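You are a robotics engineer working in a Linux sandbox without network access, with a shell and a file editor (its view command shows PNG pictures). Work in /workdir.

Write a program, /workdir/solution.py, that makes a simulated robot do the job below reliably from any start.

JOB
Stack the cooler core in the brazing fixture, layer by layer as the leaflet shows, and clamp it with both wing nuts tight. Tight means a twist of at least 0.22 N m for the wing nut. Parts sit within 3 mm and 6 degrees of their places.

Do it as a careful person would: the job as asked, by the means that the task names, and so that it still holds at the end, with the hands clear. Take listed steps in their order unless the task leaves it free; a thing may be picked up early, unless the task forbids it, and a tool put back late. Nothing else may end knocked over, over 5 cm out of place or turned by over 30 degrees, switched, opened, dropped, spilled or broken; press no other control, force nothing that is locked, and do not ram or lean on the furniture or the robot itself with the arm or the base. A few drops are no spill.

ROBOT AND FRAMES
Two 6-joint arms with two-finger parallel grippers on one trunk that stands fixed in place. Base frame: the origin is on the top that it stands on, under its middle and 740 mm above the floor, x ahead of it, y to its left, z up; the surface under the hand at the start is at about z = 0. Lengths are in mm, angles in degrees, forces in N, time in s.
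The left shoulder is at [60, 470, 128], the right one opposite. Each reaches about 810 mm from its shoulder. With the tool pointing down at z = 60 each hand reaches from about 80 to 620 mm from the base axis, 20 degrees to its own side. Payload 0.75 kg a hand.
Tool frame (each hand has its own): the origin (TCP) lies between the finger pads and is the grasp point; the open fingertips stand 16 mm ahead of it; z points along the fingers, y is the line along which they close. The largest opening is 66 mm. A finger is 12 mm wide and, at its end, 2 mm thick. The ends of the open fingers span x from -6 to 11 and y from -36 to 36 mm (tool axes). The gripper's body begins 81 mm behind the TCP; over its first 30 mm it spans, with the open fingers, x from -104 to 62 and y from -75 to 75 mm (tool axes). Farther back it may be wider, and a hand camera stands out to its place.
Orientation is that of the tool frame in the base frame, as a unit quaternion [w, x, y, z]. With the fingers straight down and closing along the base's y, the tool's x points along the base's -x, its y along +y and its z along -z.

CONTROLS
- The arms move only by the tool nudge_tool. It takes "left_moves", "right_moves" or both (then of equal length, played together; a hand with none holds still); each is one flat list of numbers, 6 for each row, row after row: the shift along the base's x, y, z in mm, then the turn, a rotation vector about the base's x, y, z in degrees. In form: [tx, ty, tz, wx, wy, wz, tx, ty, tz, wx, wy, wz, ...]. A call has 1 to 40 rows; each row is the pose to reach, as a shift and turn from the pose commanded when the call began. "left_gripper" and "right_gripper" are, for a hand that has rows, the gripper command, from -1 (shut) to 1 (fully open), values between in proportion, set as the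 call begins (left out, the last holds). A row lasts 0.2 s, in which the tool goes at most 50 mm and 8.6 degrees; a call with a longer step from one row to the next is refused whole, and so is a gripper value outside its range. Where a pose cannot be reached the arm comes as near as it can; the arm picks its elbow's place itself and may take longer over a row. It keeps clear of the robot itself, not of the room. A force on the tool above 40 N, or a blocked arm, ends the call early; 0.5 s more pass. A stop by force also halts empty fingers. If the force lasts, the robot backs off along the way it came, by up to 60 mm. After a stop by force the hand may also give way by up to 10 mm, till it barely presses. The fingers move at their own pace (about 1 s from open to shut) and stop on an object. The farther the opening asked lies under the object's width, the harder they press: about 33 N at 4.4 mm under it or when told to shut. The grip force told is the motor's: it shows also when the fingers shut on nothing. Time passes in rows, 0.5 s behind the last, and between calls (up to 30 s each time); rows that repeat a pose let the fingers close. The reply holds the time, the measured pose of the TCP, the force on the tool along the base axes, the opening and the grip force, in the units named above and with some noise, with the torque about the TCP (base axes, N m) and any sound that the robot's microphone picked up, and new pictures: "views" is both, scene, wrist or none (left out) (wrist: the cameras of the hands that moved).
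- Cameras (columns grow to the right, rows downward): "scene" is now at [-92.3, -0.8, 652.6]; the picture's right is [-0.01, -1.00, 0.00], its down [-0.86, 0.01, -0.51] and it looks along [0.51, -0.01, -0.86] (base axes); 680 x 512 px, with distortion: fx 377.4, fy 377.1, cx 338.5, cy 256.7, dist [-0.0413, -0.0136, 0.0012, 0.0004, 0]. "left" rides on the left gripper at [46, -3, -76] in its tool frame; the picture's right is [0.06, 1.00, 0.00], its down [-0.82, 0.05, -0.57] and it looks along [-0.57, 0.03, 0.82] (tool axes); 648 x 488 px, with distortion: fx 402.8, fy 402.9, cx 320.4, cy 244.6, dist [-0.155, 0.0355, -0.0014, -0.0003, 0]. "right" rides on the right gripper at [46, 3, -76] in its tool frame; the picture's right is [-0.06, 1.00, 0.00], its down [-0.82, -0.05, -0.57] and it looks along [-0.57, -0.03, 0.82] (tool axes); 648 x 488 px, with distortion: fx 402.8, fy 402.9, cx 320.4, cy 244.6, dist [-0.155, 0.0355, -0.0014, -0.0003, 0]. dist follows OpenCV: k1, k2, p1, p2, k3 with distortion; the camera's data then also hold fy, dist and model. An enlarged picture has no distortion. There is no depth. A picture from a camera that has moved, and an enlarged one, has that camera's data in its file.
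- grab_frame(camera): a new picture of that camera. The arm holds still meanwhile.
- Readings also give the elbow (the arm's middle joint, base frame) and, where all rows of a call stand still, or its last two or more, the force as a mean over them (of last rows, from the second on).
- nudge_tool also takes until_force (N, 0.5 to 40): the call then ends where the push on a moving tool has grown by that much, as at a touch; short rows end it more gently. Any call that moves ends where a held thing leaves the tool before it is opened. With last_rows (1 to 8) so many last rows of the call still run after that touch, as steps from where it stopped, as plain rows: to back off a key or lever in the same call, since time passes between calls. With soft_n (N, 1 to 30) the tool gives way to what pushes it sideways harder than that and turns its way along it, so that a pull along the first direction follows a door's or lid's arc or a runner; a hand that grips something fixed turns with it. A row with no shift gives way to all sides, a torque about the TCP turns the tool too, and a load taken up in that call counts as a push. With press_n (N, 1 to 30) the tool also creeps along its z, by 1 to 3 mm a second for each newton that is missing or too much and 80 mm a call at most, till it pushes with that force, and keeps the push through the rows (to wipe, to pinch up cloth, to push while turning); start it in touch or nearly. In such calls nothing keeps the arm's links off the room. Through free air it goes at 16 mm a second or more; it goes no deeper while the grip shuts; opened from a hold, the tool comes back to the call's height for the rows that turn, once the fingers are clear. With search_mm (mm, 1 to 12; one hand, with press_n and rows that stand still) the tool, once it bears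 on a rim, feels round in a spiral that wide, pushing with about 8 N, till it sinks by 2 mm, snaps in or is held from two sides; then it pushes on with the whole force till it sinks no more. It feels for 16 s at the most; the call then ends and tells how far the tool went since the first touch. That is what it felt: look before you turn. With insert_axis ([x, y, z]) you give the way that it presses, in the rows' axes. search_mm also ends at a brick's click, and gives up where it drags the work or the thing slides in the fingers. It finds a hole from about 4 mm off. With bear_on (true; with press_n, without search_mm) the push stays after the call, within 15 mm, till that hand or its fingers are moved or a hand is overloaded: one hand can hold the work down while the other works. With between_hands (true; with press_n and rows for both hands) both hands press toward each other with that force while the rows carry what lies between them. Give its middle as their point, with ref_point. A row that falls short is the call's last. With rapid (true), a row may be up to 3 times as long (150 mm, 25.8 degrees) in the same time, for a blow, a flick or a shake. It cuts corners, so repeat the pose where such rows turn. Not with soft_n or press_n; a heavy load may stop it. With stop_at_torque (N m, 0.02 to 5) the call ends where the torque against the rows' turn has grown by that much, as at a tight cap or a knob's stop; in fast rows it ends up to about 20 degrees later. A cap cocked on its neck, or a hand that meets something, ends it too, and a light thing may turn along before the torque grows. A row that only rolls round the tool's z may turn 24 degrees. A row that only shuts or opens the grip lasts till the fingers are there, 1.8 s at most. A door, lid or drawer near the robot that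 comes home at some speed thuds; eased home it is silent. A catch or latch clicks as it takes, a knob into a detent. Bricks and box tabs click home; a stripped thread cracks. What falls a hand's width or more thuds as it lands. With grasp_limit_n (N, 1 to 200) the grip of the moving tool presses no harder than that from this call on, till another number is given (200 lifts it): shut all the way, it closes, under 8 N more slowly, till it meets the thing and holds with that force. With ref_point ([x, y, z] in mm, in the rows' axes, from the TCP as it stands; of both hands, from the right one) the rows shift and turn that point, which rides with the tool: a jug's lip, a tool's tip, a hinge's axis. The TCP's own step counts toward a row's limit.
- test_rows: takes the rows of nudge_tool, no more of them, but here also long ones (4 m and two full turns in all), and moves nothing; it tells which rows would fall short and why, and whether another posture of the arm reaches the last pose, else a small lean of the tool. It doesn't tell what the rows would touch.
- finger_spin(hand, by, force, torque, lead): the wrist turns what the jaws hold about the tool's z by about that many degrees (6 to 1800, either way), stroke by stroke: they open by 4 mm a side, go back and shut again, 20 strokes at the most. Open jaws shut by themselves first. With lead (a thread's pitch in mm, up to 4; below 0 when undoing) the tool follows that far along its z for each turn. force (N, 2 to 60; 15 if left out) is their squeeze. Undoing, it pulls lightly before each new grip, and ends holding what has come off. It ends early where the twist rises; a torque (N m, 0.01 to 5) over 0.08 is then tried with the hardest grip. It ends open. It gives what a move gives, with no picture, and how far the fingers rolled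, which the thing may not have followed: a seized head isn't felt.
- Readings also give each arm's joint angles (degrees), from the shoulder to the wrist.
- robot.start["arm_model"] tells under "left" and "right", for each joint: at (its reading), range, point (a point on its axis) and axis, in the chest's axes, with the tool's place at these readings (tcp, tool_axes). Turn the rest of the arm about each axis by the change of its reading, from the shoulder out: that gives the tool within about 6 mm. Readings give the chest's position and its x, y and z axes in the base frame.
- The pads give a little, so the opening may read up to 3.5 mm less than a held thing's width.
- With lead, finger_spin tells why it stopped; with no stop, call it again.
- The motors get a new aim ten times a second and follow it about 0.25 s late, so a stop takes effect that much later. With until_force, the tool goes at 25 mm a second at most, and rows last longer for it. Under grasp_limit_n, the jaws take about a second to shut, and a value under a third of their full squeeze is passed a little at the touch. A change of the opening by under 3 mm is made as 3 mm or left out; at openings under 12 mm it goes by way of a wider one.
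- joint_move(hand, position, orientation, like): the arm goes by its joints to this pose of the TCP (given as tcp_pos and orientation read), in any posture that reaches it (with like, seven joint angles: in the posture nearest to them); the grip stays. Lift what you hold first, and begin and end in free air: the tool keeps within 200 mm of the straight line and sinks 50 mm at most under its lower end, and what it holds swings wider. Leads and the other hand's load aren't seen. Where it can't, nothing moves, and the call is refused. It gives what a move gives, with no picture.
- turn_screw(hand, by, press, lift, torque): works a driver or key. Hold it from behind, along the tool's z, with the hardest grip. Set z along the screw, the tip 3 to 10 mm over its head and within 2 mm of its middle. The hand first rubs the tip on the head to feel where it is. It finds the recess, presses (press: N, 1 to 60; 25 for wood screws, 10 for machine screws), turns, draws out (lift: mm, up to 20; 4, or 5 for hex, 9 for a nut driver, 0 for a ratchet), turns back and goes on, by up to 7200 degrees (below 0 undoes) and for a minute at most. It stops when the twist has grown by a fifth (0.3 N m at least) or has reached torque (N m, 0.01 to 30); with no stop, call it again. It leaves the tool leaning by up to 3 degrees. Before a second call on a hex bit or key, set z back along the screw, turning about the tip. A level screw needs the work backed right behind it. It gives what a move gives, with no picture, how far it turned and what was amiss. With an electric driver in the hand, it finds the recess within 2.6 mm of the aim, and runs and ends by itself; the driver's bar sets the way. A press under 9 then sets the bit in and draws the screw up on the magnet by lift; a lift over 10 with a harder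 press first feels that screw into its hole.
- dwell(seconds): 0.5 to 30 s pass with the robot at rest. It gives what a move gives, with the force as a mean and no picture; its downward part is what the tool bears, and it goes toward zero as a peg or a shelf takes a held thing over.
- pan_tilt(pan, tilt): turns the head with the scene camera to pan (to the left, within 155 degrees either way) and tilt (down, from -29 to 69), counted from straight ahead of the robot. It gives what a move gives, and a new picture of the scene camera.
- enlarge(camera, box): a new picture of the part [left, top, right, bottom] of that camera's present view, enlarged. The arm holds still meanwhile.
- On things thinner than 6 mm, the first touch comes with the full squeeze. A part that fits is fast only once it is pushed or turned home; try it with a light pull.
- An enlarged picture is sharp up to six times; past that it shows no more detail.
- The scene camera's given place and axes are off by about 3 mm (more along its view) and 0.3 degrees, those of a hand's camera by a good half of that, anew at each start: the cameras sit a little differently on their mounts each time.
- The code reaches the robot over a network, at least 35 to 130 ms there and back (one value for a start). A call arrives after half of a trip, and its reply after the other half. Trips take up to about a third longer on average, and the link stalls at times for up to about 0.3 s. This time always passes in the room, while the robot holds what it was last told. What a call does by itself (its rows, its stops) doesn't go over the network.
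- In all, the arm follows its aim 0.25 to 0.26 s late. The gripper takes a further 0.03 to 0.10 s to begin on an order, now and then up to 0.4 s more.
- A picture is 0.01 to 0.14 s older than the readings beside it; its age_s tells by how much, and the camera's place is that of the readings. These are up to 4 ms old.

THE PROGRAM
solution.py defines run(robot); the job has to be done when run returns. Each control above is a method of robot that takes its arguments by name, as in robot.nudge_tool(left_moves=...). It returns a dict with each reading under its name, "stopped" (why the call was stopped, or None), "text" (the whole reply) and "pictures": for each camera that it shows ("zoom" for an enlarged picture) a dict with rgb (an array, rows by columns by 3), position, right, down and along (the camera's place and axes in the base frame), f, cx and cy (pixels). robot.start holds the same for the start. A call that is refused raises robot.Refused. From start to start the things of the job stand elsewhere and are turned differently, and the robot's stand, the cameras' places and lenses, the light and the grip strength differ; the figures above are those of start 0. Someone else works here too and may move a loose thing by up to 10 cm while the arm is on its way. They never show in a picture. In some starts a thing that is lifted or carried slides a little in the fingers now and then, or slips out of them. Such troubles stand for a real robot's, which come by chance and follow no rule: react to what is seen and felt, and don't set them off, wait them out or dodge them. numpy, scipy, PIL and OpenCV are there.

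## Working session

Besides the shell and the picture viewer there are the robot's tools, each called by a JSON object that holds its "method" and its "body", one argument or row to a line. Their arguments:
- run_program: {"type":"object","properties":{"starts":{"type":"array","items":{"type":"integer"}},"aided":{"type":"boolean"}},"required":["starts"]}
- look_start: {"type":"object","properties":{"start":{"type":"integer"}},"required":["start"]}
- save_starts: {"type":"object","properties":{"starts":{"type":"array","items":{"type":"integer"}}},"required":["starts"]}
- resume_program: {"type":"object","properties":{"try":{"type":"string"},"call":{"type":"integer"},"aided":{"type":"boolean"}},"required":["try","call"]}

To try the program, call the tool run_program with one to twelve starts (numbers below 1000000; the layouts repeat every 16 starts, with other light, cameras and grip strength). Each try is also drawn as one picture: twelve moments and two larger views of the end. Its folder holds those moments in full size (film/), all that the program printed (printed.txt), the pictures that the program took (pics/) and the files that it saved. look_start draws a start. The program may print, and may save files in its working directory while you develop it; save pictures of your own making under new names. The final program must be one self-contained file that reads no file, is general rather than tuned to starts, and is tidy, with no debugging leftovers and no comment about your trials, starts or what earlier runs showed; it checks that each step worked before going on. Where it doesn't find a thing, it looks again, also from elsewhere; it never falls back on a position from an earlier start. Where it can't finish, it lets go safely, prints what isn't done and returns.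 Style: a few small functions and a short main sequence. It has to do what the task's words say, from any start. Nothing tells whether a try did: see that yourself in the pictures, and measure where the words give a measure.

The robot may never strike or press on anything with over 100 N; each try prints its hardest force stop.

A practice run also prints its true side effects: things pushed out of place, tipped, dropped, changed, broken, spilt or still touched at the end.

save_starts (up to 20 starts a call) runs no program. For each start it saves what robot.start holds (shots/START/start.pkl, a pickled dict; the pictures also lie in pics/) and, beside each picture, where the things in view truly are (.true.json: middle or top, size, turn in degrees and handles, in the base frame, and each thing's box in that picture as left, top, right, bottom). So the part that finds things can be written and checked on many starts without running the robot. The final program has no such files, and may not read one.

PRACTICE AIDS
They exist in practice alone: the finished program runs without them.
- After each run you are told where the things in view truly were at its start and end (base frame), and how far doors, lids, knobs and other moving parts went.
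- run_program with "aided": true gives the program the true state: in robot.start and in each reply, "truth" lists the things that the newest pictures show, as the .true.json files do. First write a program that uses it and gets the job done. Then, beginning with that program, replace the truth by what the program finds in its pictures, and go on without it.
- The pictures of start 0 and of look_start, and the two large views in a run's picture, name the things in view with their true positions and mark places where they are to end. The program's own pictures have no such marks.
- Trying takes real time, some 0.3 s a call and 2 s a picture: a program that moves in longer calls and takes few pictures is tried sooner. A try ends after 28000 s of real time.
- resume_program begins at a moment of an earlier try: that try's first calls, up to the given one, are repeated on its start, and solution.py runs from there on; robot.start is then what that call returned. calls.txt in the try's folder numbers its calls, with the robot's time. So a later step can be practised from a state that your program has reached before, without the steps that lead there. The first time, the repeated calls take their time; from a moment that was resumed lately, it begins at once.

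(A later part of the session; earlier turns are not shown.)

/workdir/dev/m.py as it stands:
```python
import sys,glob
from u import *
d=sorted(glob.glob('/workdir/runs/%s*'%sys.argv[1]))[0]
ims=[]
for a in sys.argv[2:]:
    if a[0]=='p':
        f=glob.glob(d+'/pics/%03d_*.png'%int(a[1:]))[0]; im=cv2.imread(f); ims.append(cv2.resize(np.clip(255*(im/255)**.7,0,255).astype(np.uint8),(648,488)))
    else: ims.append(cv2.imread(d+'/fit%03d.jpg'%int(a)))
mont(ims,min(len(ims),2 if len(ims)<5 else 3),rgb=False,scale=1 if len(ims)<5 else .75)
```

```bash
cd /workdir; cat src/50_arm* src/80_nuts* src/90_main*
```

```text
# ---------------------------------------------------------------- the arms

DOWN = frame(turn=(0, 180, 0))
JOINTS = [0, 1, 3, 4, 5, 6]
WAIST, SHOULDER, ELBOW, ROLL, PITCH, SPIN = range(6)
FULL_GAP = 66.0
SCATTER = np.array([0.06, 0.12, 0.08, 0.08, 0.08, 0.08])
LAGS = np.array([(-0.15, 0.1), (-0.05, 0.6), (0, 0.7), (-0.12, 0.12), (-0.15, 0.2), (-0.18, 0.12)])
STIFFNESS = np.array([150, 150, 150, 20, 20, 20])  # N m a radian
FIRST_DOUBT = spread(1.5, 1.5, 1.5, 2.5, 2.5, 2, [3] * 3, [1.5] * 3, [0.2] * 3)


def pointing_down(x, y, z, yaw=0, lean=0):
    return flat(x, y, z, yaw) @ DOWN @ frame(turn=(0, lean, 0))


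class Chain:
    """An arm's links, as its model tells them."""

    def __init__(self, model, chest):
        self.zero, self.limits, self.axes = (np.array(model[key])[JOINTS] for key in ('at', 'range', 'axis'))
        self.limits[[ELBOW, PITCH], 0] = 19, 6  # neither may straighten
        self.axes /= np.linalg.norm(self.axes, axis=1, keepdims=True)
        self.pivots = np.array(model['point'])[JOINTS] + chest
        self.tool = from_axes(model['tool_axes'], np.add(model['tcp'], chest))
        self.sense = np.sign(self.axes[SPIN] @ self.tool[:3, 2])

    def motion(self, joints):
        """The tool's pose, and its shift and turn along the base's axes for a degree of each joint."""
        pose, axes, pivots = np.eye(4), [], []
        for axis, pivot, angle in zip(self.axes, self.pivots, joints - self.zero):
            axes.append(pose[:3, :3] @ axis)
            pivots.append(apply(pose, pivot))
            link = frame(turn=axis * angle)
            link[:3, 3] = pivot - link[:3, :3] @ pivot
            pose = pose @ link
        pose = pose @ self.tool
        return pose, np.c_[np.radians(np.cross(axes, pose[:3, 3] - pivots)), axes].T

    def pose(self, joints):
        return self.motion(joints)[0]

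    def solve(self, pose, joints=None):
        """The joints for a pose, next to the given ones or else with the elbow up; None if out of reach."""
        if joints is None:
            bearing = pose[:3, 3] - self.pivots[WAIST]
            joints = np.array([np.degrees(np.arctan2(bearing[1], bearing[0])) * self.axes[WAIST, 2], 10, 80, 0, 80, 0])
            start = self.pose(joints)
            joints[SPIN] = step_between(start, pose)[5] * self.sense
        for _ in range(25):
            now, slopes = self.motion(joints)
            step = np.linalg.solve(slopes.T @ slopes + 1e-4 * np.eye(6), slopes.T @ row_between(now, pose))
            joints = joints + step * min(1, 25 / (np.abs(step).max() + 1e-9))
            if np.abs(step).max() < 1e-3:
                return joints
        return None


class Arm:
    """One arm with its gripper and camera. Its poses are the true ones, in the head camera's map.

    The errors of its readings are six joint offsets, a shift of its foot and six of the camera's mount.
    A joint rests anywhere between two lags behind its aim, and moves only once the aim has passed one.
    """

    def __init__(self, robot, hand):
        self.robot, self.hand, self.side = robot, hand, 1 if hand == 'left' else -1
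        self.chain = Chain(robot.start['arm_model'][hand], robot.start['chest position'])
        self.errors, self.doubt, self.lags = np.zeros(15), FIRST_DOUBT, LAGS
        self.held, self.hold, self.grip, self.halted, self.asked, self.tried = None, None, None, False, {}, []
        self.read(robot.start)
        self.aim = self.joints
        self.mount = inverse(self.chain.tool) @ View(robot.start['pictures'][hand]).pose

    def read(self, reply):
        self.reply, self.gap = reply, reply[f'{self.hand}_finger_gap']
        told = frame(reply[f'{self.hand}_tcp_pos'])
        told[:3, :3] = Rotation.from_quat(np.roll(reply[f'{self.hand}_orientation'], -1)).as_matrix()
        joints = np.array(reply[f'{self.hand}_joint angles'])[JOINTS]
        pose, slopes = self.chain.motion(joints)
        self.joints = joints + np.linalg.solve(slopes.T @ slopes + np.eye(6), slopes.T @ row_between(pose, told))

    def pose_at(self, joints, errors=None):
        errors = self.errors if errors is None else errors
        return frame(errors[6:9]) @ self.chain.pose(joints + errors[:6])

    @property
    def pose(self):
        return self.pose_at(self.joints)

    def joints_for(self, pose, near=None, spare=1):
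        """The readings at which the tool truly has that pose; None if it can't, with some degrees to spare."""
        joints = self.chain.solve(frame(-self.errors[6:9]) @ pose, None if near is None else near + self.errors[:6])
        if joints is None:
            return None
        joints -= self.errors[:6]
        if near is None:
            joints[SPIN] = (joints[SPIN] + 180) % 360 - 180
        room = np.minimum(joints - self.chain.limits[:, 0], self.chain.limits[:, 1] - joints)
        return joints if (room > spare).all() else None

    def need(self, pose, near=None):
        joints = self.joints_for(pose, near)
        if joints is None:
            raise Trouble(f'the {self.hand} arm does not reach {pose[:3, 3].round()}')
        return joints

    # ------------------------------------------------------------ moving

    def sag(self, joints):
        """How far each joint yields to a weight of 1 N on the tool."""
        return -np.degrees(np.degrees(self.chain.motion(joints)[1][2]) / 1000 / STIFFNESS)

    def strain(self, joints, weight):
        """The torque on the shoulder, in N m, from the arm itself and a weight on the tool."""
        own = np.sin(np.radians(joints[SHOULDER] + np.array([11.3, joints[ELBOW]]))) @ (6.8, 4.15)
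        return own + weight * np.radians(self.sag(joints)[SHOULDER]) * STIFFNESS[SHOULDER]

    def lags_at(self, joints):
        """How far each joint rests behind its aim after a turn up and down; both grow with the load."""
        carried = self.sag(joints) * (self.held.weight if self.held else 0)
        own = np.outer(np.arange(6) == SHOULDER, (0.04, 0.235)) * self.strain(joints, 0)
        return self.lags + own + carried[:, None]

    def moves(self, aims):
        """A list of joint aims as the robot's rows."""
        rows = np.array([row_between(self.chain.pose(self.aim), self.chain.pose(aim)) for aim in aims])
        for before, turn in zip(rows[:, 3:], rows[1:, 3:]):
            if np.linalg.norm(turn - before) > 180:
                turn -= 360 * turn / np.linalg.norm(turn)
        return {f'{self.hand}_moves': rows.ravel().tolist()}

    def meets_body(self, poses):
        """Asks whether the robot would stop the arm short of its own body on a way through some poses."""
        key = poses[-1].round(2).tobytes(), self.held is None
        if key not in self.asked:
            if self.held is None and self.gap < FULL_GAP - 3:
                self.set_gap(FULL_GAP)
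            aims = [self.joints_for(pose) for pose in poses]
            self.asked[key] = any(aim is None for aim in aims) or 'body' in self.robot.test_rows(
                **self.moves([*np.linspace(self.aim, aims[0], 5)[1:], *aims[1:]]))['text']
        return self.asked[key]

    def send(self, aims, **options):
        """Plays a list of joint aims, one row each. Gives why the robot stopped, or None."""
        for begin in range(0, len(aims), 20):
            part, lag = aims[begin:begin + 20], self.joints - self.aim
            self.read(self.robot.nudge_tool(**self.moves(part), **options))
            self.aim = part[-1]
            stopped = self.reply['stopped'] or ('it fell short' if 'out of reach' in self.reply['text'] else None)
            if stopped:
                self.aim, self.halted = self.joints - lag, True
            if self.held and ('left the tool' in (stopped or '') or self.gap < self.hold.width / 2):
                self.lose(f'slipped out of the {self.hand} hand')
            if stopped:
                return stopped
        return None

    def lose(self, how):
        """Gives the held thing up, to be looked for anew."""
        lost, self.held = self.held, None
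        lost.astray, lost.pose = True, self.pose @ self.grip
        raise Trouble(f'the {lost.kind} {how}')

    def jump(self, joints):
        """Goes by the joints to an aim that is told outright, so that the aim is known again."""
        pose = self.chain.pose(joints)
        self.read(self.robot.joint_move(
            hand=self.hand, position=pose[:3, 3].tolist(), like=np.insert(joints, 2, 0).tolist(),
            orientation=np.roll(Rotation.from_matrix(pose[:3, :3]).as_quat(), 1).tolist()))
        self.aim, self.halted = joints, False

    def follow(self, path, push=None, **options):
        """Leads the joints along a path of readings with their lags taken up, then slackens the aim against creep.

        Where the tool may touch something, push is how hard it bears down, in N. Elsewhere, what is
        left of the way tells how the lags have changed.
        """
        turns = np.diff(np.vstack([self.joints, path]), axis=0)
        moving = np.abs(turns).sum(0) > 0.04
        edge = np.arange(6), (turns[-2:].sum(0) < 0).astype(int)
        slack = self.lags_at(path[-1]).mean(1)
        lag, taut = self.joints - self.aim, np.where(moving, self.lags_at(path[-1])[edge], slack)
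        taut -= self.sag(path[-1]) * (push or 0)
        shares = np.minimum(np.arange(1, len(path) + 1) / np.ceil(len(path) / 3), 1)
        aims = [joints - lag - (taut - lag) * share for joints, share in zip(path, shares)]
        if stopped := self.send(aims + [aims[-1]] * 3 + [path[-1] - slack], **options):
            raise Trouble(f'the {self.hand} arm was stopped: {stopped}')
        if push is None and not self.halted:
            left, rates = np.clip(self.joints - path[-1], -1, 1) * moving, np.full((6, 2), 0.25)
            rates[edge] = 0.6
            self.lags = np.clip(self.lags + rates * left[:, None], LAGS - 0.5, LAGS + 0.5)

    def line(self, goal, pace):
        """The joints along a straight line to a pose, eased at both ends, with rows of up to pace mm."""
        start, row = self.pose, row_between(self.pose, goal)
        count = int(np.ceil(1.57 * max(np.linalg.norm(row[:3]) / pace, np.linalg.norm(row[3:]) / 7)))
        path = [self.joints]
        for share in eased(count):
            pose = frame(turn=row[3:] * share) @ start
            pose[:3, 3] = start[:3, 3] + row[:3] * share
            path.append(self.need(pose, path[-1]))
        return path[1:]

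    def glide(self, goal, pace=25, **options):
        self.follow(self.line(goal, pace), **options)

    def swing(self, start, end):
        """The joints on the way between two postures, never lower than the line between the tool's heights."""
        ends = self.pose_at(start), self.pose_at(end)
        poses = [self.pose_at(start + (end - start) * share) for share in np.linspace(0, 1, 9)]
        rows = np.array([row_between(a, b) for a, b in zip(poses, poses[1:])])
        size = max(np.linalg.norm(rows[:, :3], axis=1).max() / 40, np.linalg.norm(rows[:, 3:], axis=1).max() / 7)
        path = []
        for share in eased(int(np.ceil(1.57 * 8 * size))):
            joints = start + (end - start) * share
            pose = self.pose_at(joints)
            lack = ends[0][2, 3] * (1 - share) + ends[1][2, 3] * share - pose[2, 3]
            higher = self.joints_for(raised(pose, lack), joints) if lack > 0.1 else None
            path.append(joints if higher is None else higher)
        return path

    def travel(self, goal, **options):
        self.follow(self.swing(self.joints, self.need(goal)), **options)

    def trim(self, goal, within=0.6, rounds=4, **options):
        """Nudges those joints that bring the fingertips nearest to their goal in spite of their scatter."""
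        weights = np.array([1, 1, 0.25, 0.5, 0.5, 1])
        for _ in range(rounds):
            error = row_between(self.pose @ frame(TIP), goal @ frame(TIP)) * weights
            if np.linalg.norm(error) < within:
                break
            slopes = self.chain.motion(self.joints + self.errors[:6])[1]
            slopes[:3] += np.radians(np.cross(slopes[3:].T, self.pose[:3, :3] @ TIP)).T
            slopes *= weights[:, None]
            steps = [np.linalg.lstsq(slopes * moving, error, rcond=None)[0] for moving in product((0, 1), repeat=6)]
            step = min(steps[1:], key=lambda step: np.sum((slopes @ step - error) ** 2)
                       + np.sum((slopes * SCATTER * (np.abs(step) > 1e-6)) ** 2))
            self.follow([self.joints + step], **options)

    def reach(self, goal, pace=25, **options):
        self.glide(goal, pace, **options)
        self.trim(goal)

    @property
    def spin(self):
        """The last joint's angle, counted the way that a nut is screwed on."""
        return self.joints[SPIN] * self.chain.sense

    def spin_to(self, spin, pace, **options):
        """Waits for the jaws, then turns the last joint alone. Gives why the robot stopped, or None."""
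        angle = spin - self.spin
        turns = np.r_[0, 0, np.linspace(0, angle, int(np.ceil(abs(angle) / pace)) + 1), angle]
        return self.send(list(self.aim + np.outer(turns * self.chain.sense, np.arange(6) == SPIN)), **options)

    def set_gap(self, gap, **options):
        self.send([self.aim] * 2, **self.jaws(gap), **options)

    def jaws(self, gap):
        return {f'{self.hand}_gripper': float(np.clip(2 * gap / FULL_GAP - 1, -1, 1))}

    def park(self):
        joints = self.need(pointing_down(230, 520 * self.side, 260))
        if np.abs(joints - self.joints).max() > 8:
            self.follow(self.swing(self.joints, joints), **self.jaws(FULL_GAP))
            self.jump(self.aim)

    def stretch(self, poses):
        """How far the wrist is from the shoulder at a pose."""
        return np.linalg.norm(poses[..., :3, 3] - 200 * poses[..., :3, 2] - self.chain.pivots[SHOULDER], axis=-1)

    # ------------------------------------------------------------ seeing

    def camera(self, errors=None):
        """The hand camera's pose in the tool's frame."""
        errors = self.errors if errors is None else errors
        return frame(errors[9:12], errors[12:]) @ self.mount

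    def picture(self):
        """A picture from the hand with the fingers masked; the readings are renewed from its place."""
        view = View(self.robot.grab_frame(camera=self.hand)['pictures'][self.hand])
        self.joints = self.chain.solve(view.pose @ inverse(self.mount), self.joints)
        for body in on_jaws(FINGER, self.gap) + on_jaws(KNUCKLE, self.gap):
            view.cover(apply(inverse(self.camera()), body), 5)
        view.pose = self.pose @ self.camera()
        return view

    def hide_in(self, view):
        """Masks the gripper in a view of the head camera."""
        for body in [*on_jaws(FINGER, self.gap), HAND_RAIL, HAND_BODY * (1, 0.35, 1)]:
            view.cover(apply(inverse(view.pose) @ self.pose, body), 6)
        return view

    def first_pictures(self):
        yield self.robot.start['pictures'][self.hand]
        yield self.robot.grab_frame(camera=self.hand)['pictures'][self.hand]

    def find_mount(self, picture):
        """Measures how the camera sits on the gripper from where the fingertips show."""
        fingers = Shape(*on_jaws(FINGER, self.gap))

        def scene(x):
            return [(fingers, inverse(self.camera(np.r_[np.zeros(9), x])), 1)]
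        self.errors, self.doubt = np.zeros(15), FIRST_DOUBT.copy()
        view, sight = View(picture), np.r_[self.mount[:3, 2], 0, 0, 0]
        view.open[250:] = 0
        prior = self.doubt[9:, 9:] + np.outer(3 * sight, 3 * sight)
        guess = search(view, scene, prior, (8, 5, 3))
        fit = max((Fit([(view, scene)], prior, guess + shift * sight) for shift in range(-6, 7, 2)), key=Fit.quality)
        if fit.quality() > 0.55:
            self.errors[9:], self.doubt[9:, 9:] = fit.x, fit.covariance + spread([0.15] * 3, [0.02] * 3)
        return fit.quality() > 0.55

    def take_bearings(self, things):
        """Compares a picture with the map and corrects the errors by it. Tells whether they matched."""
        view = self.picture()
        back = inverse(view.pose)
        slopes = np.array([step_between(view.pose, self.pose_at(self.joints, errors) @ self.camera(errors)) / 0.01
                           for errors in self.errors + np.eye(15) / 100]).T
        prior = slopes @ self.doubt @ slopes.T + spread([0.4] * 3, [0.08] * 3)
        marks = [(t.shape, back @ t.pose, 0 if 'fin' in t.kind else 1) for t in things]

        def scene(x):
            undo = inverse(frame(x[:3], x[3:]))
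            return [(shape, undo @ pose, weight) for shape, pose, weight in marks]
        fit = Fit([(view, scene)], prior, search(view, scene, prior))
        if fit.quality() > 0.6:
            gain = self.doubt @ slopes.T @ np.linalg.inv(prior)
            self.errors = self.errors + gain @ fit.x
            self.doubt = self.doubt - gain @ (prior - fit.covariance) @ gain.T
        return fit.quality() > 0.6


def eased(count):
    """Shares of a way, from just past 0 to 1, that begin and end slowly."""
    return (1 - np.cos(np.linspace(0, np.pi, max(count, 1) + 1)[1:])) / 2



# ---------------------------------------------------------------- the wing nuts

THREAD_TOP, SNUG, TIGHT = 81.0, 0.13, 0.33  # mm, N m, N m
STROKE_END, STROKE, WING_LEAD = 150, 215, 45  # a finger's edge meets a wing this far past the middle between the two
CLEAR_GAP, DRIVING_GAP = 54, 19.5


def lying_holds(nut):
    """Holds across the wing tips of a nut on its side. Those that lean far enough to its top can stand it up."""
    wings, top = nut.pose[:3, 1], nut.pose[:3, 2]
    pivot = flat(*apply(nut.pose, (0, 0, 15)), np.degrees(np.arctan2(-wings[0], wings[1])))
    pivot = max(both_ways(pivot), key=lambda pose: pose[:3, 0] @ top)
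    tilt = np.degrees(np.arctan2(pivot[:3, 0] @ top, top[2]))
    height = pivot[2, 3] - lowest(nut, nut.pose) - 0.7
    for way, lean in product((1, -1), range(-20, 51, 5)):
        hold, sine, cosine = Hold(nut.kind, 0, 0), np.sin(np.radians(lean)), np.cos(np.radians(lean))
        hold.pose = (inverse(nut.pose) @ pivot @ pointing_down(0, 0, 0, 90 - 90 * way, way * lean)
                     @ frame((0, 0, (height - 5.15 * abs(sine)) / cosine) - TIP))
        hold.rights = tilt - lean - MOST_LEAN[-way] < 40
        hold.cost = 25 * (not hold.rights) + (lean / 20) ** 2 + (15 * wings[2] * sine) ** 2
        yield hold


def stand_up(bench, nut):
    """Turns a wing nut that lies on its side back onto its foot, after moving it as it lies if need be."""
    def plan_at(pose):
        return min((Plan(hold.cost + bench.effort(arm, hold, pose, LOOK_HEIGHT, heights, 0), nut, arm, hold, pose, pose)
                    for hold, arm in product(ways, bench.arms)), key=first)

    def awkwardness(pose):
        effort = bench.effort(plan.arm, plan.hold, pose, LOOK_HEIGHT, heights, 0)
        return effort + plan_at(pose).cost if effort < MOST_COST else effort
    for _ in range(3):
        if nut.pose[2, 2] > 0.7:
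            return
        heights, ways = bench.heights(without=nut), list(lying_holds(nut))
        plan, lying = plan_at(nut.pose), frame(-np.r_[nut.pose[:2, 3], lowest(nut, nut.pose)]) @ nut.pose
        if plan.cost > MOST_COST:
            raise Trouble('no arm gets at the wing nut that lies on its side')
        take(bench, plan)
        lift(bench, plan.arm)
        if plan.hold.rights:
            put_back(bench, plan.arm)
        else:
            spots = [pose @ lying for spot in bench.free_spots(nut)[:200:5] for pose in both_ways(spot)]
            set_down(bench, plan.arm, min(spots, key=awkwardness))
        track_down(bench, nut)


def start_nut(bench, x):
    """Brings a wing nut and leaves it on a stud, at the top of the thread."""
    for nut in bench.loose('wing nut'):
        stand_up(bench, nut)
    arm, tip = fetch(bench, 'wing nut', bench.fixture.pose @ flat(x, 0, STUD_TOP, 90), 8)
    thread_on(bench, arm, raised(tip, 5))
    seat = raised(tip, THREAD_TOP + 1 - STUD_TOP) @ inverse(arm.grip)
    lower(arm, seat, 3, 4)
    arm.trim(seat, 1.5, 2, push=0)
    arm.held.stacked = True
    let_go(bench, arm, STUD_TOP + 40)


def locate_nut(view, nut, screens=(), least=0.45):
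    """Corrects the height and the turn of a wing nut that should sit on a stud. Tells whether it does."""
    seen, guesses = copy(nut), [nut.pose @ flat(yaw=yaw) for yaw in range(0, 180, 30)]
    if locate(view, seen, spread(1, 1, 3, 0.3, 0.3, 10), screens, guesses=guesses, least=least) is None:
        return False
    nut.pose = flat(*nut.pose[:2, 3], seen.pose[2, 3], yaw_of(seen.pose))
    return True


def put_nut_on(bench, x):
    """Gives the wing nut that the head camera shows on a stud, after putting one there if need be."""
    while True:
        views = bench.overview()
        seen = Thing('wing nut', bench.fixture.pose @ flat(x, 0, THREAD_TOP - 3))
        distance, nut = min(((np.linalg.norm(row_between(thing.pose, seen.pose)[:2]), thing) for thing in bench.things
                             if thing.kind == seen.kind), key=first, default=(np.inf, None))
        if nut and locate_nut(bench.head.close_up(apply(seen.pose, block(60, 60, 20))), seen, [bench.fixture], 0.65):
            bench.before, nut.pose, nut.stacked, nut.astray = views, seen.pose, True, False
            return nut
        if distance < STUD_X and nut.stacked:
            nut.stacked, nut.astray = False, True
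            raise Trouble('the wing nut does not sit on its stud')
        start_nut(bench, x)


def between_wings(arm, nut, level):
    """The pose, and the wrist's angle, with the fingers midway between a nut's wings and a stroke ahead of them."""
    pose = pointing_down(*nut.pose[:2, 3], level + 5 + TIP[2], yaw_of(nut.pose) + 90)
    first, spin = STROKE_END - STROKE - 20, (arm.chain.solve(pose) - arm.errors[:6])[SPIN] * arm.chain.sense
    start = first + (spin - first) % 180
    return pose @ flat(yaw=start - spin), start


def is_down(arm, nut, level):
    """Looks how a nut's wings stand, and tells whether it is down on the pressure bar."""
    if not locate_nut(arm.picture(), nut):
        raise Trouble('a wing nut does not show between the fingers')
    return nut.pose[2, 3] < level + 4.5


def drive_wings(arm, nut, level, twist, snug):
    """Pushes the wings round with the fingers' edges, in small steps once the nut is snug. Tells if it took the twist."""
    tight, twists = False, [0]
    for _ in range(24):
        pose, start = between_wings(arm, nut, level)
        arm.spin_to(start, 22, **arm.jaws(CLEAR_GAP))
        arm.trim(pose, 1.6, push=0)
        snug = snug or arm.spin_to(STROKE_END, 14, stop_at_torque=0.12, **arm.jaws(DRIVING_GAP))
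        while snug and not tight and arm.spin < STROKE_END + 10:
            stopped = arm.spin_to(arm.spin + 8, 2, stop_at_torque=0.25, **arm.jaws(DRIVING_GAP))
            twists.append(arm.reply[f'{arm.hand}_torque'][2])
            tight = 'torque' in (stopped or '') or np.mean(twists[-2:]) > twist
        nut.pose = flat(*nut.pose[:3, 3], yaw_of(arm.pose) + 90 + WING_LEAD)
        snug = snug and twists[-1] > SNUG
        if tight:
            break
    arm.spin_to(arm.spin - WING_LEAD, 10, **arm.jaws(CLEAR_GAP))
    return tight


def tighten_nut(bench, x, level, twist):
    """Screws a stud's nut down till it takes a twist, and sees that it then sits on the pressure bar."""
    nut = put_nut_on(bench, x)
    arm = min(bench.arms, key=lambda arm: arm.stretch(nut.pose @ DOWN))
    pose, _ = between_wings(arm, nut, level)
    approach(bench, arm, raised(pose, LOOK_HEIGHT))
    lower(arm, raised(pose, LOOK_HEIGHT), 25, 6, **arm.jaws(CLEAR_GAP))
    lower(arm, pose)
    if not drive_wings(arm, nut, level, twist, snug=is_down(arm, nut, level)):
        raise Trouble('a wing nut does not get tight')
    if not is_down(arm, nut, level):
        raise Trouble('a wing nut is stuck above the pressure bar')
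    rise(bench, arm, STUD_TOP + 40)


# ---------------------------------------------------------------- the job

TRIES = 9


def withdraw(bench):
    """Draws both hands back and lays down what one still holds."""
    for arm in bench.arms:
        if arm.held is None and 3 < arm.gap < FULL_GAP - 4:
            arm.set_gap(arm.gap + 11)
        if arm.pose[2, 3] < TRAVEL_HEIGHT - 10 or arm.halted:
            rise(bench, arm, STUD_TOP + 25)
        if arm.held:
            put_back(bench, arm)
    for arm in bench.arms:
        arm.park()


def keep_kinds(known, things):
    """Gives the plates that were found anew the kinds of those lost ones that lay nearest."""
    lost, found = ([plate for plate in these if plate.kind in ON_RACK and plate not in those]
                   for these, those in ((known, things), (things, known)))
    distances = [np.sum((old.pose - new.pose)[:2, 3] ** 2) for old, new in product(lost, found)]
    for old, new in zip(*linear_sum_assignment(np.reshape(distances, (len(lost), len(found))))):
        found[new].kind = lost[old].kind


def recover(bench):
    """Clears the hands and finds out anew where everything lies."""
    withdraw(bench)
    for thing in bench.things:
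        if thing.astray:
            track_down(bench, thing)
    if bench.fixture:
        known = bench.things
        bench.overview()
        bench.survey()
        bench.look_around()
        keep_kinds(known, bench.things)
        for thing in known if bench.before else ():
            if thing not in bench.things and thing.kind in missing(bench.things):
                bench.vacate(thing)
                track_down(bench, thing)
                thing.astray = True
                bench.things.append(thing)


def persist(bench, step, *details):
    """Tries a step again and again, with a new look at the table after each failure. Tells whether it worked."""
    for arm in bench.arms:
        arm.tried = []
    for attempt in range(TRIES):
        try:
            if attempt:
                recover(bench)
            step(bench, *details)
            return True
        except (Trouble, bench.robot.Refused) as trouble:
            print(f'Trouble: {trouble}.')
    return False


def job():
    """The steps in their order, each with its name."""
    yield 'find the things', Bench.set_up
    yield 'sort the plates', sort_plates
    level = BASE_TOP
    for number, layer in enumerate(LAYERS, 1):
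        for part in layer:
            yield f'lay a {part.kind} in layer {number}', stack_part, part, level
        level += SIZES[part.kind][2]
    yield 'put the right wing nut on', put_nut_on, STUD_X
    yield 'put the left wing nut on', put_nut_on, -STUD_X
    yield 'run the right wing nut down', tighten_nut, STUD_X, level, SNUG
    yield 'tighten the left wing nut', tighten_nut, -STUD_X, level, TIGHT
    yield 'tighten the right wing nut', tighten_nut, STUD_X, level, TIGHT
    yield 'check the left wing nut again', tighten_nut, -STUD_X, level, TIGHT


def run(robot):
    bench, steps = Bench(robot), list(job())
    while steps and persist(bench, *steps[0][1:]):
        steps.pop(0)
    persist(bench, withdraw)
    if steps:
        print(f'Giving up. Not done: {"; ".join(step[0] for step in steps)}.')
    else:
        print('The core is stacked and both wing nuts are tight.')
```

```bash
cd /workdir; cat src/20_shapes*; cat dev/dbg.py; cat dev/r.py dev/xr.py dev/build.py; cd dev; python3 m.py 062_start301 72 76 82 88
```

```text
# ---------------------------------------------------------------- the things of the job

class Shape:
    """Convex bodies, and the rims of holes in them, in a thing's own frame."""

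    def __init__(self, *bodies, rims=()):
        self.bodies, self.planes, edges = bodies, [], []
        for points in bodies:
            hull = ConvexHull(points)
            faces = hull.equations
            self.planes.append(np.unique(faces.round(5), axis=0))
            for i, k in np.ndindex(hull.neighbors.shape):
                j = hull.neighbors[i, k]
                if i < j and faces[i, :3] @ faces[j, :3] < 0.9999:
                    edges.append((*points[np.delete(hull.simplices[i], k)], faces[i], faces[j]))
        for rim in rims:
            top = np.array([0, 0, 1, -rim[0, 2]])
            edges += [(a, b, top, -top) for a, b in zip(rim, np.roll(rim, 1, axis=0))]
        self.starts, self.ends, self.left, self.right = map(np.array, zip(*edges))
        self.sharp = (self.left[:, :3] * self.right[:, :3]).sum(1) < 0.7
        self.lengths = np.linalg.norm(self.ends - self.starts, axis=1)
        self.points = np.vstack(bodies)
        self.middles = np.array([(body.min(0) + body.max(0)) / 2 for body in bodies])
        self.radii = np.array([np.linalg.norm(np.ptp(body, axis=0)) / 2 for body in bodies])

    def shown(self, eyes):
        """Which edges show to an eye (x, y, z, 1), or to each of several."""
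        return self.bordering(eyes) | ((eyes @ self.left.T > 0) & self.sharp)

    def bordering(self, eyes):
        return (eyes @ self.left.T > 0) ^ (eyes @ self.right.T > 0)

    def along_edges(self, edges, step):
        """Evenly spaced points on some of the edges, with their directions and their edges."""
        total = np.cumsum(self.lengths[edges])
        at = np.arange(step / 2, self.lengths[edges].sum(), step)
        number = np.searchsorted(total, at)
        edge = edges[number]
        along = (self.ends - self.starts)[edge] / self.lengths[edge, None]
        return self.ends[edge] + along * (at - total[number])[:, None], along, edge

    def outline(self, eye, step):
        return self.along_edges(np.flatnonzero(self.shown(np.r_[eye, 1])), step)[:2]

    def hides(self, eye, points):
        """Which of the points lie behind the shape, seen from the eye."""
        rays = points - eye
        lengths = np.linalg.norm(rays, axis=1)
        offsets = self.middles - eye
        near = (offsets ** 2).sum(1) - (rays / lengths[:, None] @ offsets.T) ** 2 < self.radii ** 2
        hidden = np.zeros(len(points), bool)
        for planes, mine in zip(self.planes, near.T):
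            if mine.any():
                slope = rays[mine] @ planes[:, :3].T + 1e-9
                cut = -(planes @ np.r_[eye, 1] + 0.2) / slope
                enter = np.where(slope < 0, cut, 0).max(1)
                leave = np.where(slope > 0, cut, 9).min(1)
                hidden[mine] |= (enter < leave) & (enter < 1 - 0.5 / lengths[mine])
        return hidden


def block(length, width, height):
    return np.array(list(product((-length / 2, length / 2), (-width / 2, width / 2), (0, height))))


def circle(x, y, z, radius):
    angles = np.linspace(0, 2 * np.pi, 16, endpoint=False)
    return np.c_[x + radius * np.cos(angles), y + radius * np.sin(angles), np.full(16, z)]


def post(x, y, *rings):
    """A round body through rings of (height, radius)."""
    return np.vstack([circle(x, y, z, radius) for z, radius in rings])


STUD_X, STUD_TOP, PIN_TOP, BASE_TOP, RACK_TOP = 84.75, 93.4, 62.7, 12.0, 12.0
SIZES = {
    'fixture': (220, 100, BASE_TOP), 'thick plate': (160, 54, 5), 'thin sheet': (160, 54, 1.5),
    'wide fin': (139, 54, 10), 'narrow fin': (160, 33, 10), 'short bar': (10, 54, 10),
    'long bar': (160, 10, 10), 'graphite block': (160, 54, 10), 'pressure bar': (200, 28, 10),
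    'wing nut': (17, 40, 20),
}
GRIPS = {  # the fingertips' height above the underside, and the squeeze and the weight in N
    'thick plate': (-4.5, 200, 1.15), 'thin sheet': (-7, 20, 0.35), 'wide fin': (1.5, 12, 0.3),
    'narrow fin': (3, 12, 0.2), 'short bar': (1.5, 25, 0.15), 'long bar': (4.5, 200, 0.4),
    'graphite block': (1.5, 25, 1.5), 'pressure bar': (1.5, 200, 4.3), 'wing nut': (4, 12, 0.2),
}
ON_RACK = ('thick plate', 'thin sheet')
CRESTS = {'wide fin': (0, 30), 'narrow fin': (1, 8)}  # the axis across them, and their number
WING = [(6.2, 2.9), (12.5, 2.9), (20, 13.1), (18.6, 19.2), (12.4, 19.2), (6.2, 10.6)]
SHAPES = {kind: Shape(block(*size)) for kind, size in SIZES.items()} | {
    'fixture': Shape(
        block(*SIZES['fixture']),
        *[post(x, y, (BASE_TOP, 4), (PIN_TOP - 5, 4), (PIN_TOP, 2.1))
          for x, y in product((-52, 52), (-31.75, 31.75))],
        *[post(x, 0, (BASE_TOP, 4), (STUD_TOP - 1.5, 4), (STUD_TOP, 2.9)) for x in (-STUD_X, STUD_X)]),
    'wide fin': Shape(block(133.6, 54, 10)),
    'narrow fin': Shape(block(160, 28.4, 10)),
    'short bar': Shape(block(9.6, 53.6, 9.6) + (0, 0, 0.2)),
    'long bar': Shape(block(159.5, 9.5, 9.5) + (0, 0, 0.25)),
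    'pressure bar': Shape(block(*SIZES['pressure bar']), rims=[circle(x, 0, 10, 4.8) for x in (-STUD_X, STUD_X)]),
    'wing nut': Shape(
        post(0, 0, (0, 9.3), (10.6, 7.6)),
        *[np.array([(x, side * y, z) for y, z in WING for x in (-1.9, 1.9)]) for side in (-1, 1)],
        rims=[circle(0, 0, 10.6, 4.45)]),
}
TIP = np.array([4.1, 0, 15.6])
FINGER = np.array([(-1.05, 0, 15.6), (-21.2, 5.65, -41), (-1.05, 0.1, 15.6), (-21.2, 29.5, -41),
                   (9.25, 0, 15.6), (19.5, 5.65, -41), (9.25, 0.1, 15.6), (19.6, 29.5, -41)])
KNUCKLE = np.array(list(product((-24, 29), (5.6, 45), (-42, -62))))
HAND_CAMERA = np.array(list(product((34, 62), (-15, 15), (-68, -81))))
HAND_RAIL = np.array(list(product((-29, 29), (-70, 70), (-66, -130))))
HAND_BODY = np.array(list(product((-104, 62), (-75, 75), (-81, -160))))


def on_jaws(points, gap):
    """A finger's points, which count from its inner face, for both jaws in the tool's frame."""
    return [(points + (0, gap / 2, 0)) * (1, side, 1) for side in (-1, 1)]


class Thing:
    """A thing of the job. Its frame lies in the middle of its underside, and the jaws close along its y."""

    def __init__(self, kind, pose):
        self.kind, self.pose = kind, pose
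        self.sure, self.astray, self.stacked, self.home = kind not in ON_RACK, False, False, pose

    @property
    def shape(self):
        return SHAPES[self.kind]

    @property
    def size(self):
        return SIZES[self.kind]

    @property
    def weight(self):
        return GRIPS[self.kind][2]

import pickle as _pk, time as _tm, traceback as _tb, sys as _sys
np.set_printoptions(precision=1,suppress=True,linewidth=200)
_Q=[0]; _Q2=[0]; _LOG=[]; _N=[0]; _B=[None]; _OUT=[]
def _p(*a):
    _OUT.append(' '.join(map(str,a)))
    with open('trace.txt','a') as f: f.write(_OUT[-1]+'\n')
def _strip(r):
    r=dict(r)
    if 'pictures' in r: r['pictures']={c:{k:(cv2.imencode('.jpg',v,[1,97,cv2.IMWRITE_JPEG_SAMPLING_FACTOR,cv2.IMWRITE_JPEG_SAMPLING_FACTOR_444])[1] if k=='rgb' else v) for k,v in p.items()} for c,p in r['pictures'].items()}
    return r
class _Rec:
    def __init__(s,robot): s.r=robot; s.start=robot.start; s.Refused=robot.Refused; _LOG.append(('start',{},_strip(robot.start),{}))
    def __getattr__(s,n):
        def f(**k):
            try: r=getattr(s.r,n)(**k)
            except s.Refused as e: _LOG.append((n,k,{'refused':str(e)},{})); _p('REFUSED',n,e); raise
            _LOG.append((n,k,_strip(r),{}))
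            extra=[l for l in r.get('text','').split('\n') if l and 'joints allow' not in l and not l.startswith(('stops so far','time','left_','right_','chest','head pan','pictures','Pictures')) and n not in('enlarge','grab_frame','pan_tilt','test_rows')]
            if r.get('stopped') or extra: _p('  @%d'%(len(_LOG)-1),n,'stopped:',r.get('stopped'),'|'.join(extra)[:300])
            return r
        return f
def _draw(view,scene,x,spacing=6):
    im=view.image.copy(); im=np.clip(255*(im/255)**.7,0,255); im[view.open==0]*=(1,.8,.8); im=im.astype(np.uint8)
    p,n,_,o=expected_edges(view,scene,x,spacing)
    if len(p):
        e,c=view.nearest_edges(p,n,2)
        for u,ee,cc in zip(p,e,c): cv2.circle(im,tuple(np.round(u*16).astype(int)),11,(0,255,0) if abs(ee)<1.2 and cc>.4 else (255,0,0),-1,cv2.LINE_AA,4)
    return im
_fit0=Fit.__init__
def _fit(self,shots,prior,*a,**k):
    _fit0(self,shots,prior,*a,**k)
    f=_sys._getframe(1); who=f.f_code.co_name
    if who=='<listcomp>': f=f.f_back; who=f.f_code.co_name
    if who=='fitted':
        if 'rest' in f.f_locals and self.support([0])<=_Q2[0]+.05: return
        _Q2[0]=max(self.support([0]),_Q2[0]*(a[0] is None))
    if who=='fitted' and a and a[0] is None and self.quality()<=_Q[0]+.02: return
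    _Q[0]=self.quality()
    if who=='fitted' and f.f_back.f_back.f_code.co_name=='overview' and self.quality()>.6: return
    if who in('sharpen','level') or (who=='fitted' and f.f_back.f_locals.get('guesses') and self.quality()<.6): return
    if who=='fitted': f=f.f_back; who=f.f_back.f_code.co_name+('/head' if shots[0][0].size[0]>660 else '/hand')+' '+f.f_locals['thing'].kind
    _N[0]+=1
    _p('  fit %d @%d %s q %.2f/%d s %.2f x'%(_N[0],len(_LOG)-1,who,self.quality(),len(self.owner),self.support([0,1])),self.x)
    cv2.imwrite('fit%03d.jpg'%_N[0],np.hstack([cv2.resize(_draw(v,s,self.x),(648,488)) for v,s in shots])[:,:,::-1],[1,85])
Fit.__init__=_fit
def _traced(owner,name,before=None,after=None):
    fn=globals()[name] if owner is None else getattr(owner,name)
    def g(*a,**k):
        if before: before(*a,**k)
        r=fn(*a,**k)
        if after: after(r,*a,**k)
        return r
    if owner is None: globals()[name]=g
    else: setattr(owner,name,g)
def _at(): return '@%d t%.0f'%(len(_LOG)-1,[l[2]['time'] for l in _LOG if 'time' in l[2]][-1])
def _pack(v): return dict(v.__dict__,image=cv2.imencode('.png',np.clip(v.image+.5,0,255).astype(np.uint8))[1])
def _unpack(d):
    v=View.__new__(View); v.__dict__.update(d); v.image=cv2.imdecode(d['image'],1).astype(np.float32); return v
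def _save(b,tag):
    D=dict(things=[dict(t.__dict__) for t in b.things],arms=[{k:(b.things.index(v) if k=='held' and v is not None else v.__dict__ if k=='hold' and v is not None else v) for k,v in a.__dict__.items() if k not in('robot','chain','reply')} for a in b.arms],
      rest={k:v for k,v in b.__dict__.items() if k not in('things','arms','head','fixture','unknown','room','robot','before')},before=[_pack(v) for v in getattr(b,'before',None) or []],unknown=b.unknown.astype(np.uint8),room=np.minimum(b.room,255).astype(np.uint8),corr=b.head.correction,whole={k:v for k,v in b.head.whole.__dict__.items() if k not in('image','open')},start=_LOG[0][2])
    import zlib; open('state_%s_%d.z'%(tag,len(_LOG)-1),'wb').write(zlib.compress(_pk.dumps(D),1))
def _restore(robot,D):
    from types import SimpleNamespace as NS
    b=Bench.__new__(Bench); b.__dict__.update(D['rest']); b.robot=robot; b.things=[]
    for d in D['things']: t=Thing(d['kind'],d['pose']); t.__dict__.update(d); b.things.append(t)
    b.fixture=[t for t in b.things if t.kind=='fixture'][0]; b.unknown=D['unknown'].astype(np.float32); b.room=D['room'].astype(np.float32); b.arms=[]; b.before=[_unpack(d) for d in D['before']]
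    for d in D['arms']:
        a=Arm.__new__(Arm); a.tried=[]; a.__dict__.update(d); a.robot=robot; a.chain=Chain(D['start']['arm_model'][a.hand],D['start']['chest position']); a.held=None if a.held is None else b.things[a.held]; a.hold=a.hold and NS(**a.hold); b.arms.append(a)
    b.head=Head.__new__(Head); b.head.robot=robot; b.head.correction=D['corr']; b.head.whole=View.__new__(View); b.head.whole.__dict__.update(D['whole']); _B[0]=b
    return b
def _tip(arm,goal): return row_between(goal@frame(TIP),arm.pose@frame(TIP))
_traced(Bench,'survey',lambda b,*a:_B.__setitem__(0,b),lambda r,b,*a:_p('survey',_at(),'missing',missing(b.things)))
_traced(None,'stack_part',lambda b,p,*a,**k:(_p('==',p.kind,_at()),_save(b,p.kind.replace(' ',''))))
_traced(None,'take',lambda b,p:_p(' take',p.arm.hand,p.thing.kind,p.start[:3,3],'yaw %.0f hold'%yaw_of(p.start),(p.hold.pose@frame(TIP))[:3,3],'lean %.0f'%np.degrees(np.arccos(-p.hold.pose[2,2])),'cost %.1f'%p.cost,'SLIDE'*bool(p.sliding),'to',p.end[:3,3],_at()),lambda r,b,p:_p(' took gap',p.arm.gap,'force',p.arm.reply[p.arm.hand+'_grasp_force'],_at()))
def _ypr(P): return Rotation.from_matrix(P[:3,:3]).as_euler('ZYX',degrees=True)
_traced(None,'hunt',None,lambda r,t,*a:_p('  hunt',t.kind,apply(r,(0,0,t.size[2]/2)),'ypr',_ypr(r),_at()))
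_traced(None,'track_down',lambda b,t:_save(b,'hunt'),lambda r,b,t:_p('  tracked',t.kind,apply(t.pose,(0,0,t.size[2]/2)),'ypr',_ypr(t.pose),_at()))
_lf=locate_fin
def locate_fin(view,fin,doubt):
    was=fin.pose; r=_lf(view,fin,doubt); _N[0]+=1
    _p('  fin %d @%d %s/%s %s %s'%(_N[0],len(_LOG)-1,_sys._getframe(2).f_code.co_name,'head' if view.size[0]>660 else 'hand',fin.kind,r),step_between(was,fin.pose))
    cv2.imwrite('fit%03d.jpg'%_N[0],cv2.resize(_draw(view,lambda x:[(fin.shape,inverse(view.pose)@fin.pose,1)],np.zeros(1)),(648,488))[:,:,::-1],[1,85])
    return r
_traced(None,'look_at',None,lambda r,b,arm,t,h:_p('  top %.1f'%(r.pose[2,3]+r.size[2])))
_traced(None,'lower',None,lambda r,arm,goal,*a,**k:_p('  lower z%.0f'%(goal@frame(TIP))[2,3],_tip(arm,goal),'@%d'%(len(_LOG)-1)))
_traced(Arm,'trim',None,lambda r,arm,goal,*a,**k:_p('  trim z%.0f'%(goal@frame(TIP))[2,3],_tip(arm,goal),'@%d'%(len(_LOG)-1)))
_traced(None,'drag_clear',lambda b,t:(_p(' drag',t.kind,t.pose[:3,3],_at()),_save(b,'drag')),lambda r,b,t:_p(' dragged',t.pose[:3,3],_at()))
_print=print
def print(*a): _print(*a); _p('TROUBLE' if str(a[0]).startswith('Trouble') else 'SAID',_at(),*a)
_traced(None,'recover',lambda b:_save(b,'trouble'))
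_traced(None,'start_nut',lambda b,*a,**k:(_p('== nut',_at()),_save(b,'nut')))
_traced(None,'tighten_nut',lambda b,*a,**k:(_p('== tighten',_at()),_save(b,'tighten')))
_traced(None,'locate_nut',None,lambda r,v,nut,*a:_p('  nut',r,'z %.1f'%nut.pose[2,3]))
_traced(Bench,'overview',lambda b:_Q.append(b.fixture.pose),lambda r,b:_Q[-1] is b.fixture.pose or _p('  FIXTURE MOVED',step_between(_Q[-1],b.fixture.pose)))
def _st(r,arm,spin,pace,**k):
    if pace<20: _p('  spin %.0f/%.0f Tz %.2f gap %.1f'%(arm.spin,spin,arm.reply[arm.hand+'_torque'][2],arm.gap),arm.pose[:3,3],'@%d'%(len(_LOG)-1))
_traced(Arm,'spin_to',None,_st)
def _wrap(fn):
    def run(robot):
        t=_tm.time()
        try: fn(_Rec(robot))
        except Exception: _p(_tb.format_exc()); _print(_tb.format_exc()[-600:])
        finally:
            _pk.dump(_LOG,open('log.pkl','wb')); _print('calls',len(_LOG),'real %.0f s'%(_tm.time()-t))
            if _B[0] is not None: _save(_B[0],'end')
    return run
def _load(f):
    import zlib,glob
    return _pk.loads(zlib.decompress(open(glob.glob('/workdir/runs/'+f)[0],'rb').read()))
"""r.py RUN CALL NSTEPS [extras]: builds solution.py to go on from a saved state"""
import sys,os
run,call,n=sys.argv[1:4]
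open('xr.py','w').write('''
def _exp(robot):
    bench=_restore(robot,_load('%s/state_*_%s.z'))
    for a in bench.arms: a.read(robot.start)
    k=2+len(bench.stack())
    for step in list(job())[k:k+%s]:
        if not persist(bench,*step[1:]): _p('GAVE UP'); break
    persist(bench,withdraw)
run=_wrap(_exp)
'''%(run,call,n))
os.system('python3 build.py dbg %s xr'%' '.join(sys.argv[4:]))
def _exp(robot):
    bench=_restore(robot,_load('060_start296/state_nut_87.z'))
    for a in bench.arms: a.read(robot.start)
    for x in (STUD_X,-STUD_X):
        if not persist(bench,put_nut_on,x): _p('GAVE UP'); break
    persist(bench,withdraw)
run=_wrap(_exp)
import glob,sys
src=''.join(open(f).read() for f in sorted(glob.glob('/workdir/src/*.py')))
open('/workdir/dev/sol.py','w').write(src)
if len(sys.argv)>1:
    extra=''.join('\n\n'+open('/workdir/dev/'+n+'.py').read() for n in sys.argv[1:] if n!='final')
    open('/workdir/solution.py','w').write(src.rstrip()+'\n'+extra)
print(src.count('\n'),'lines')
```

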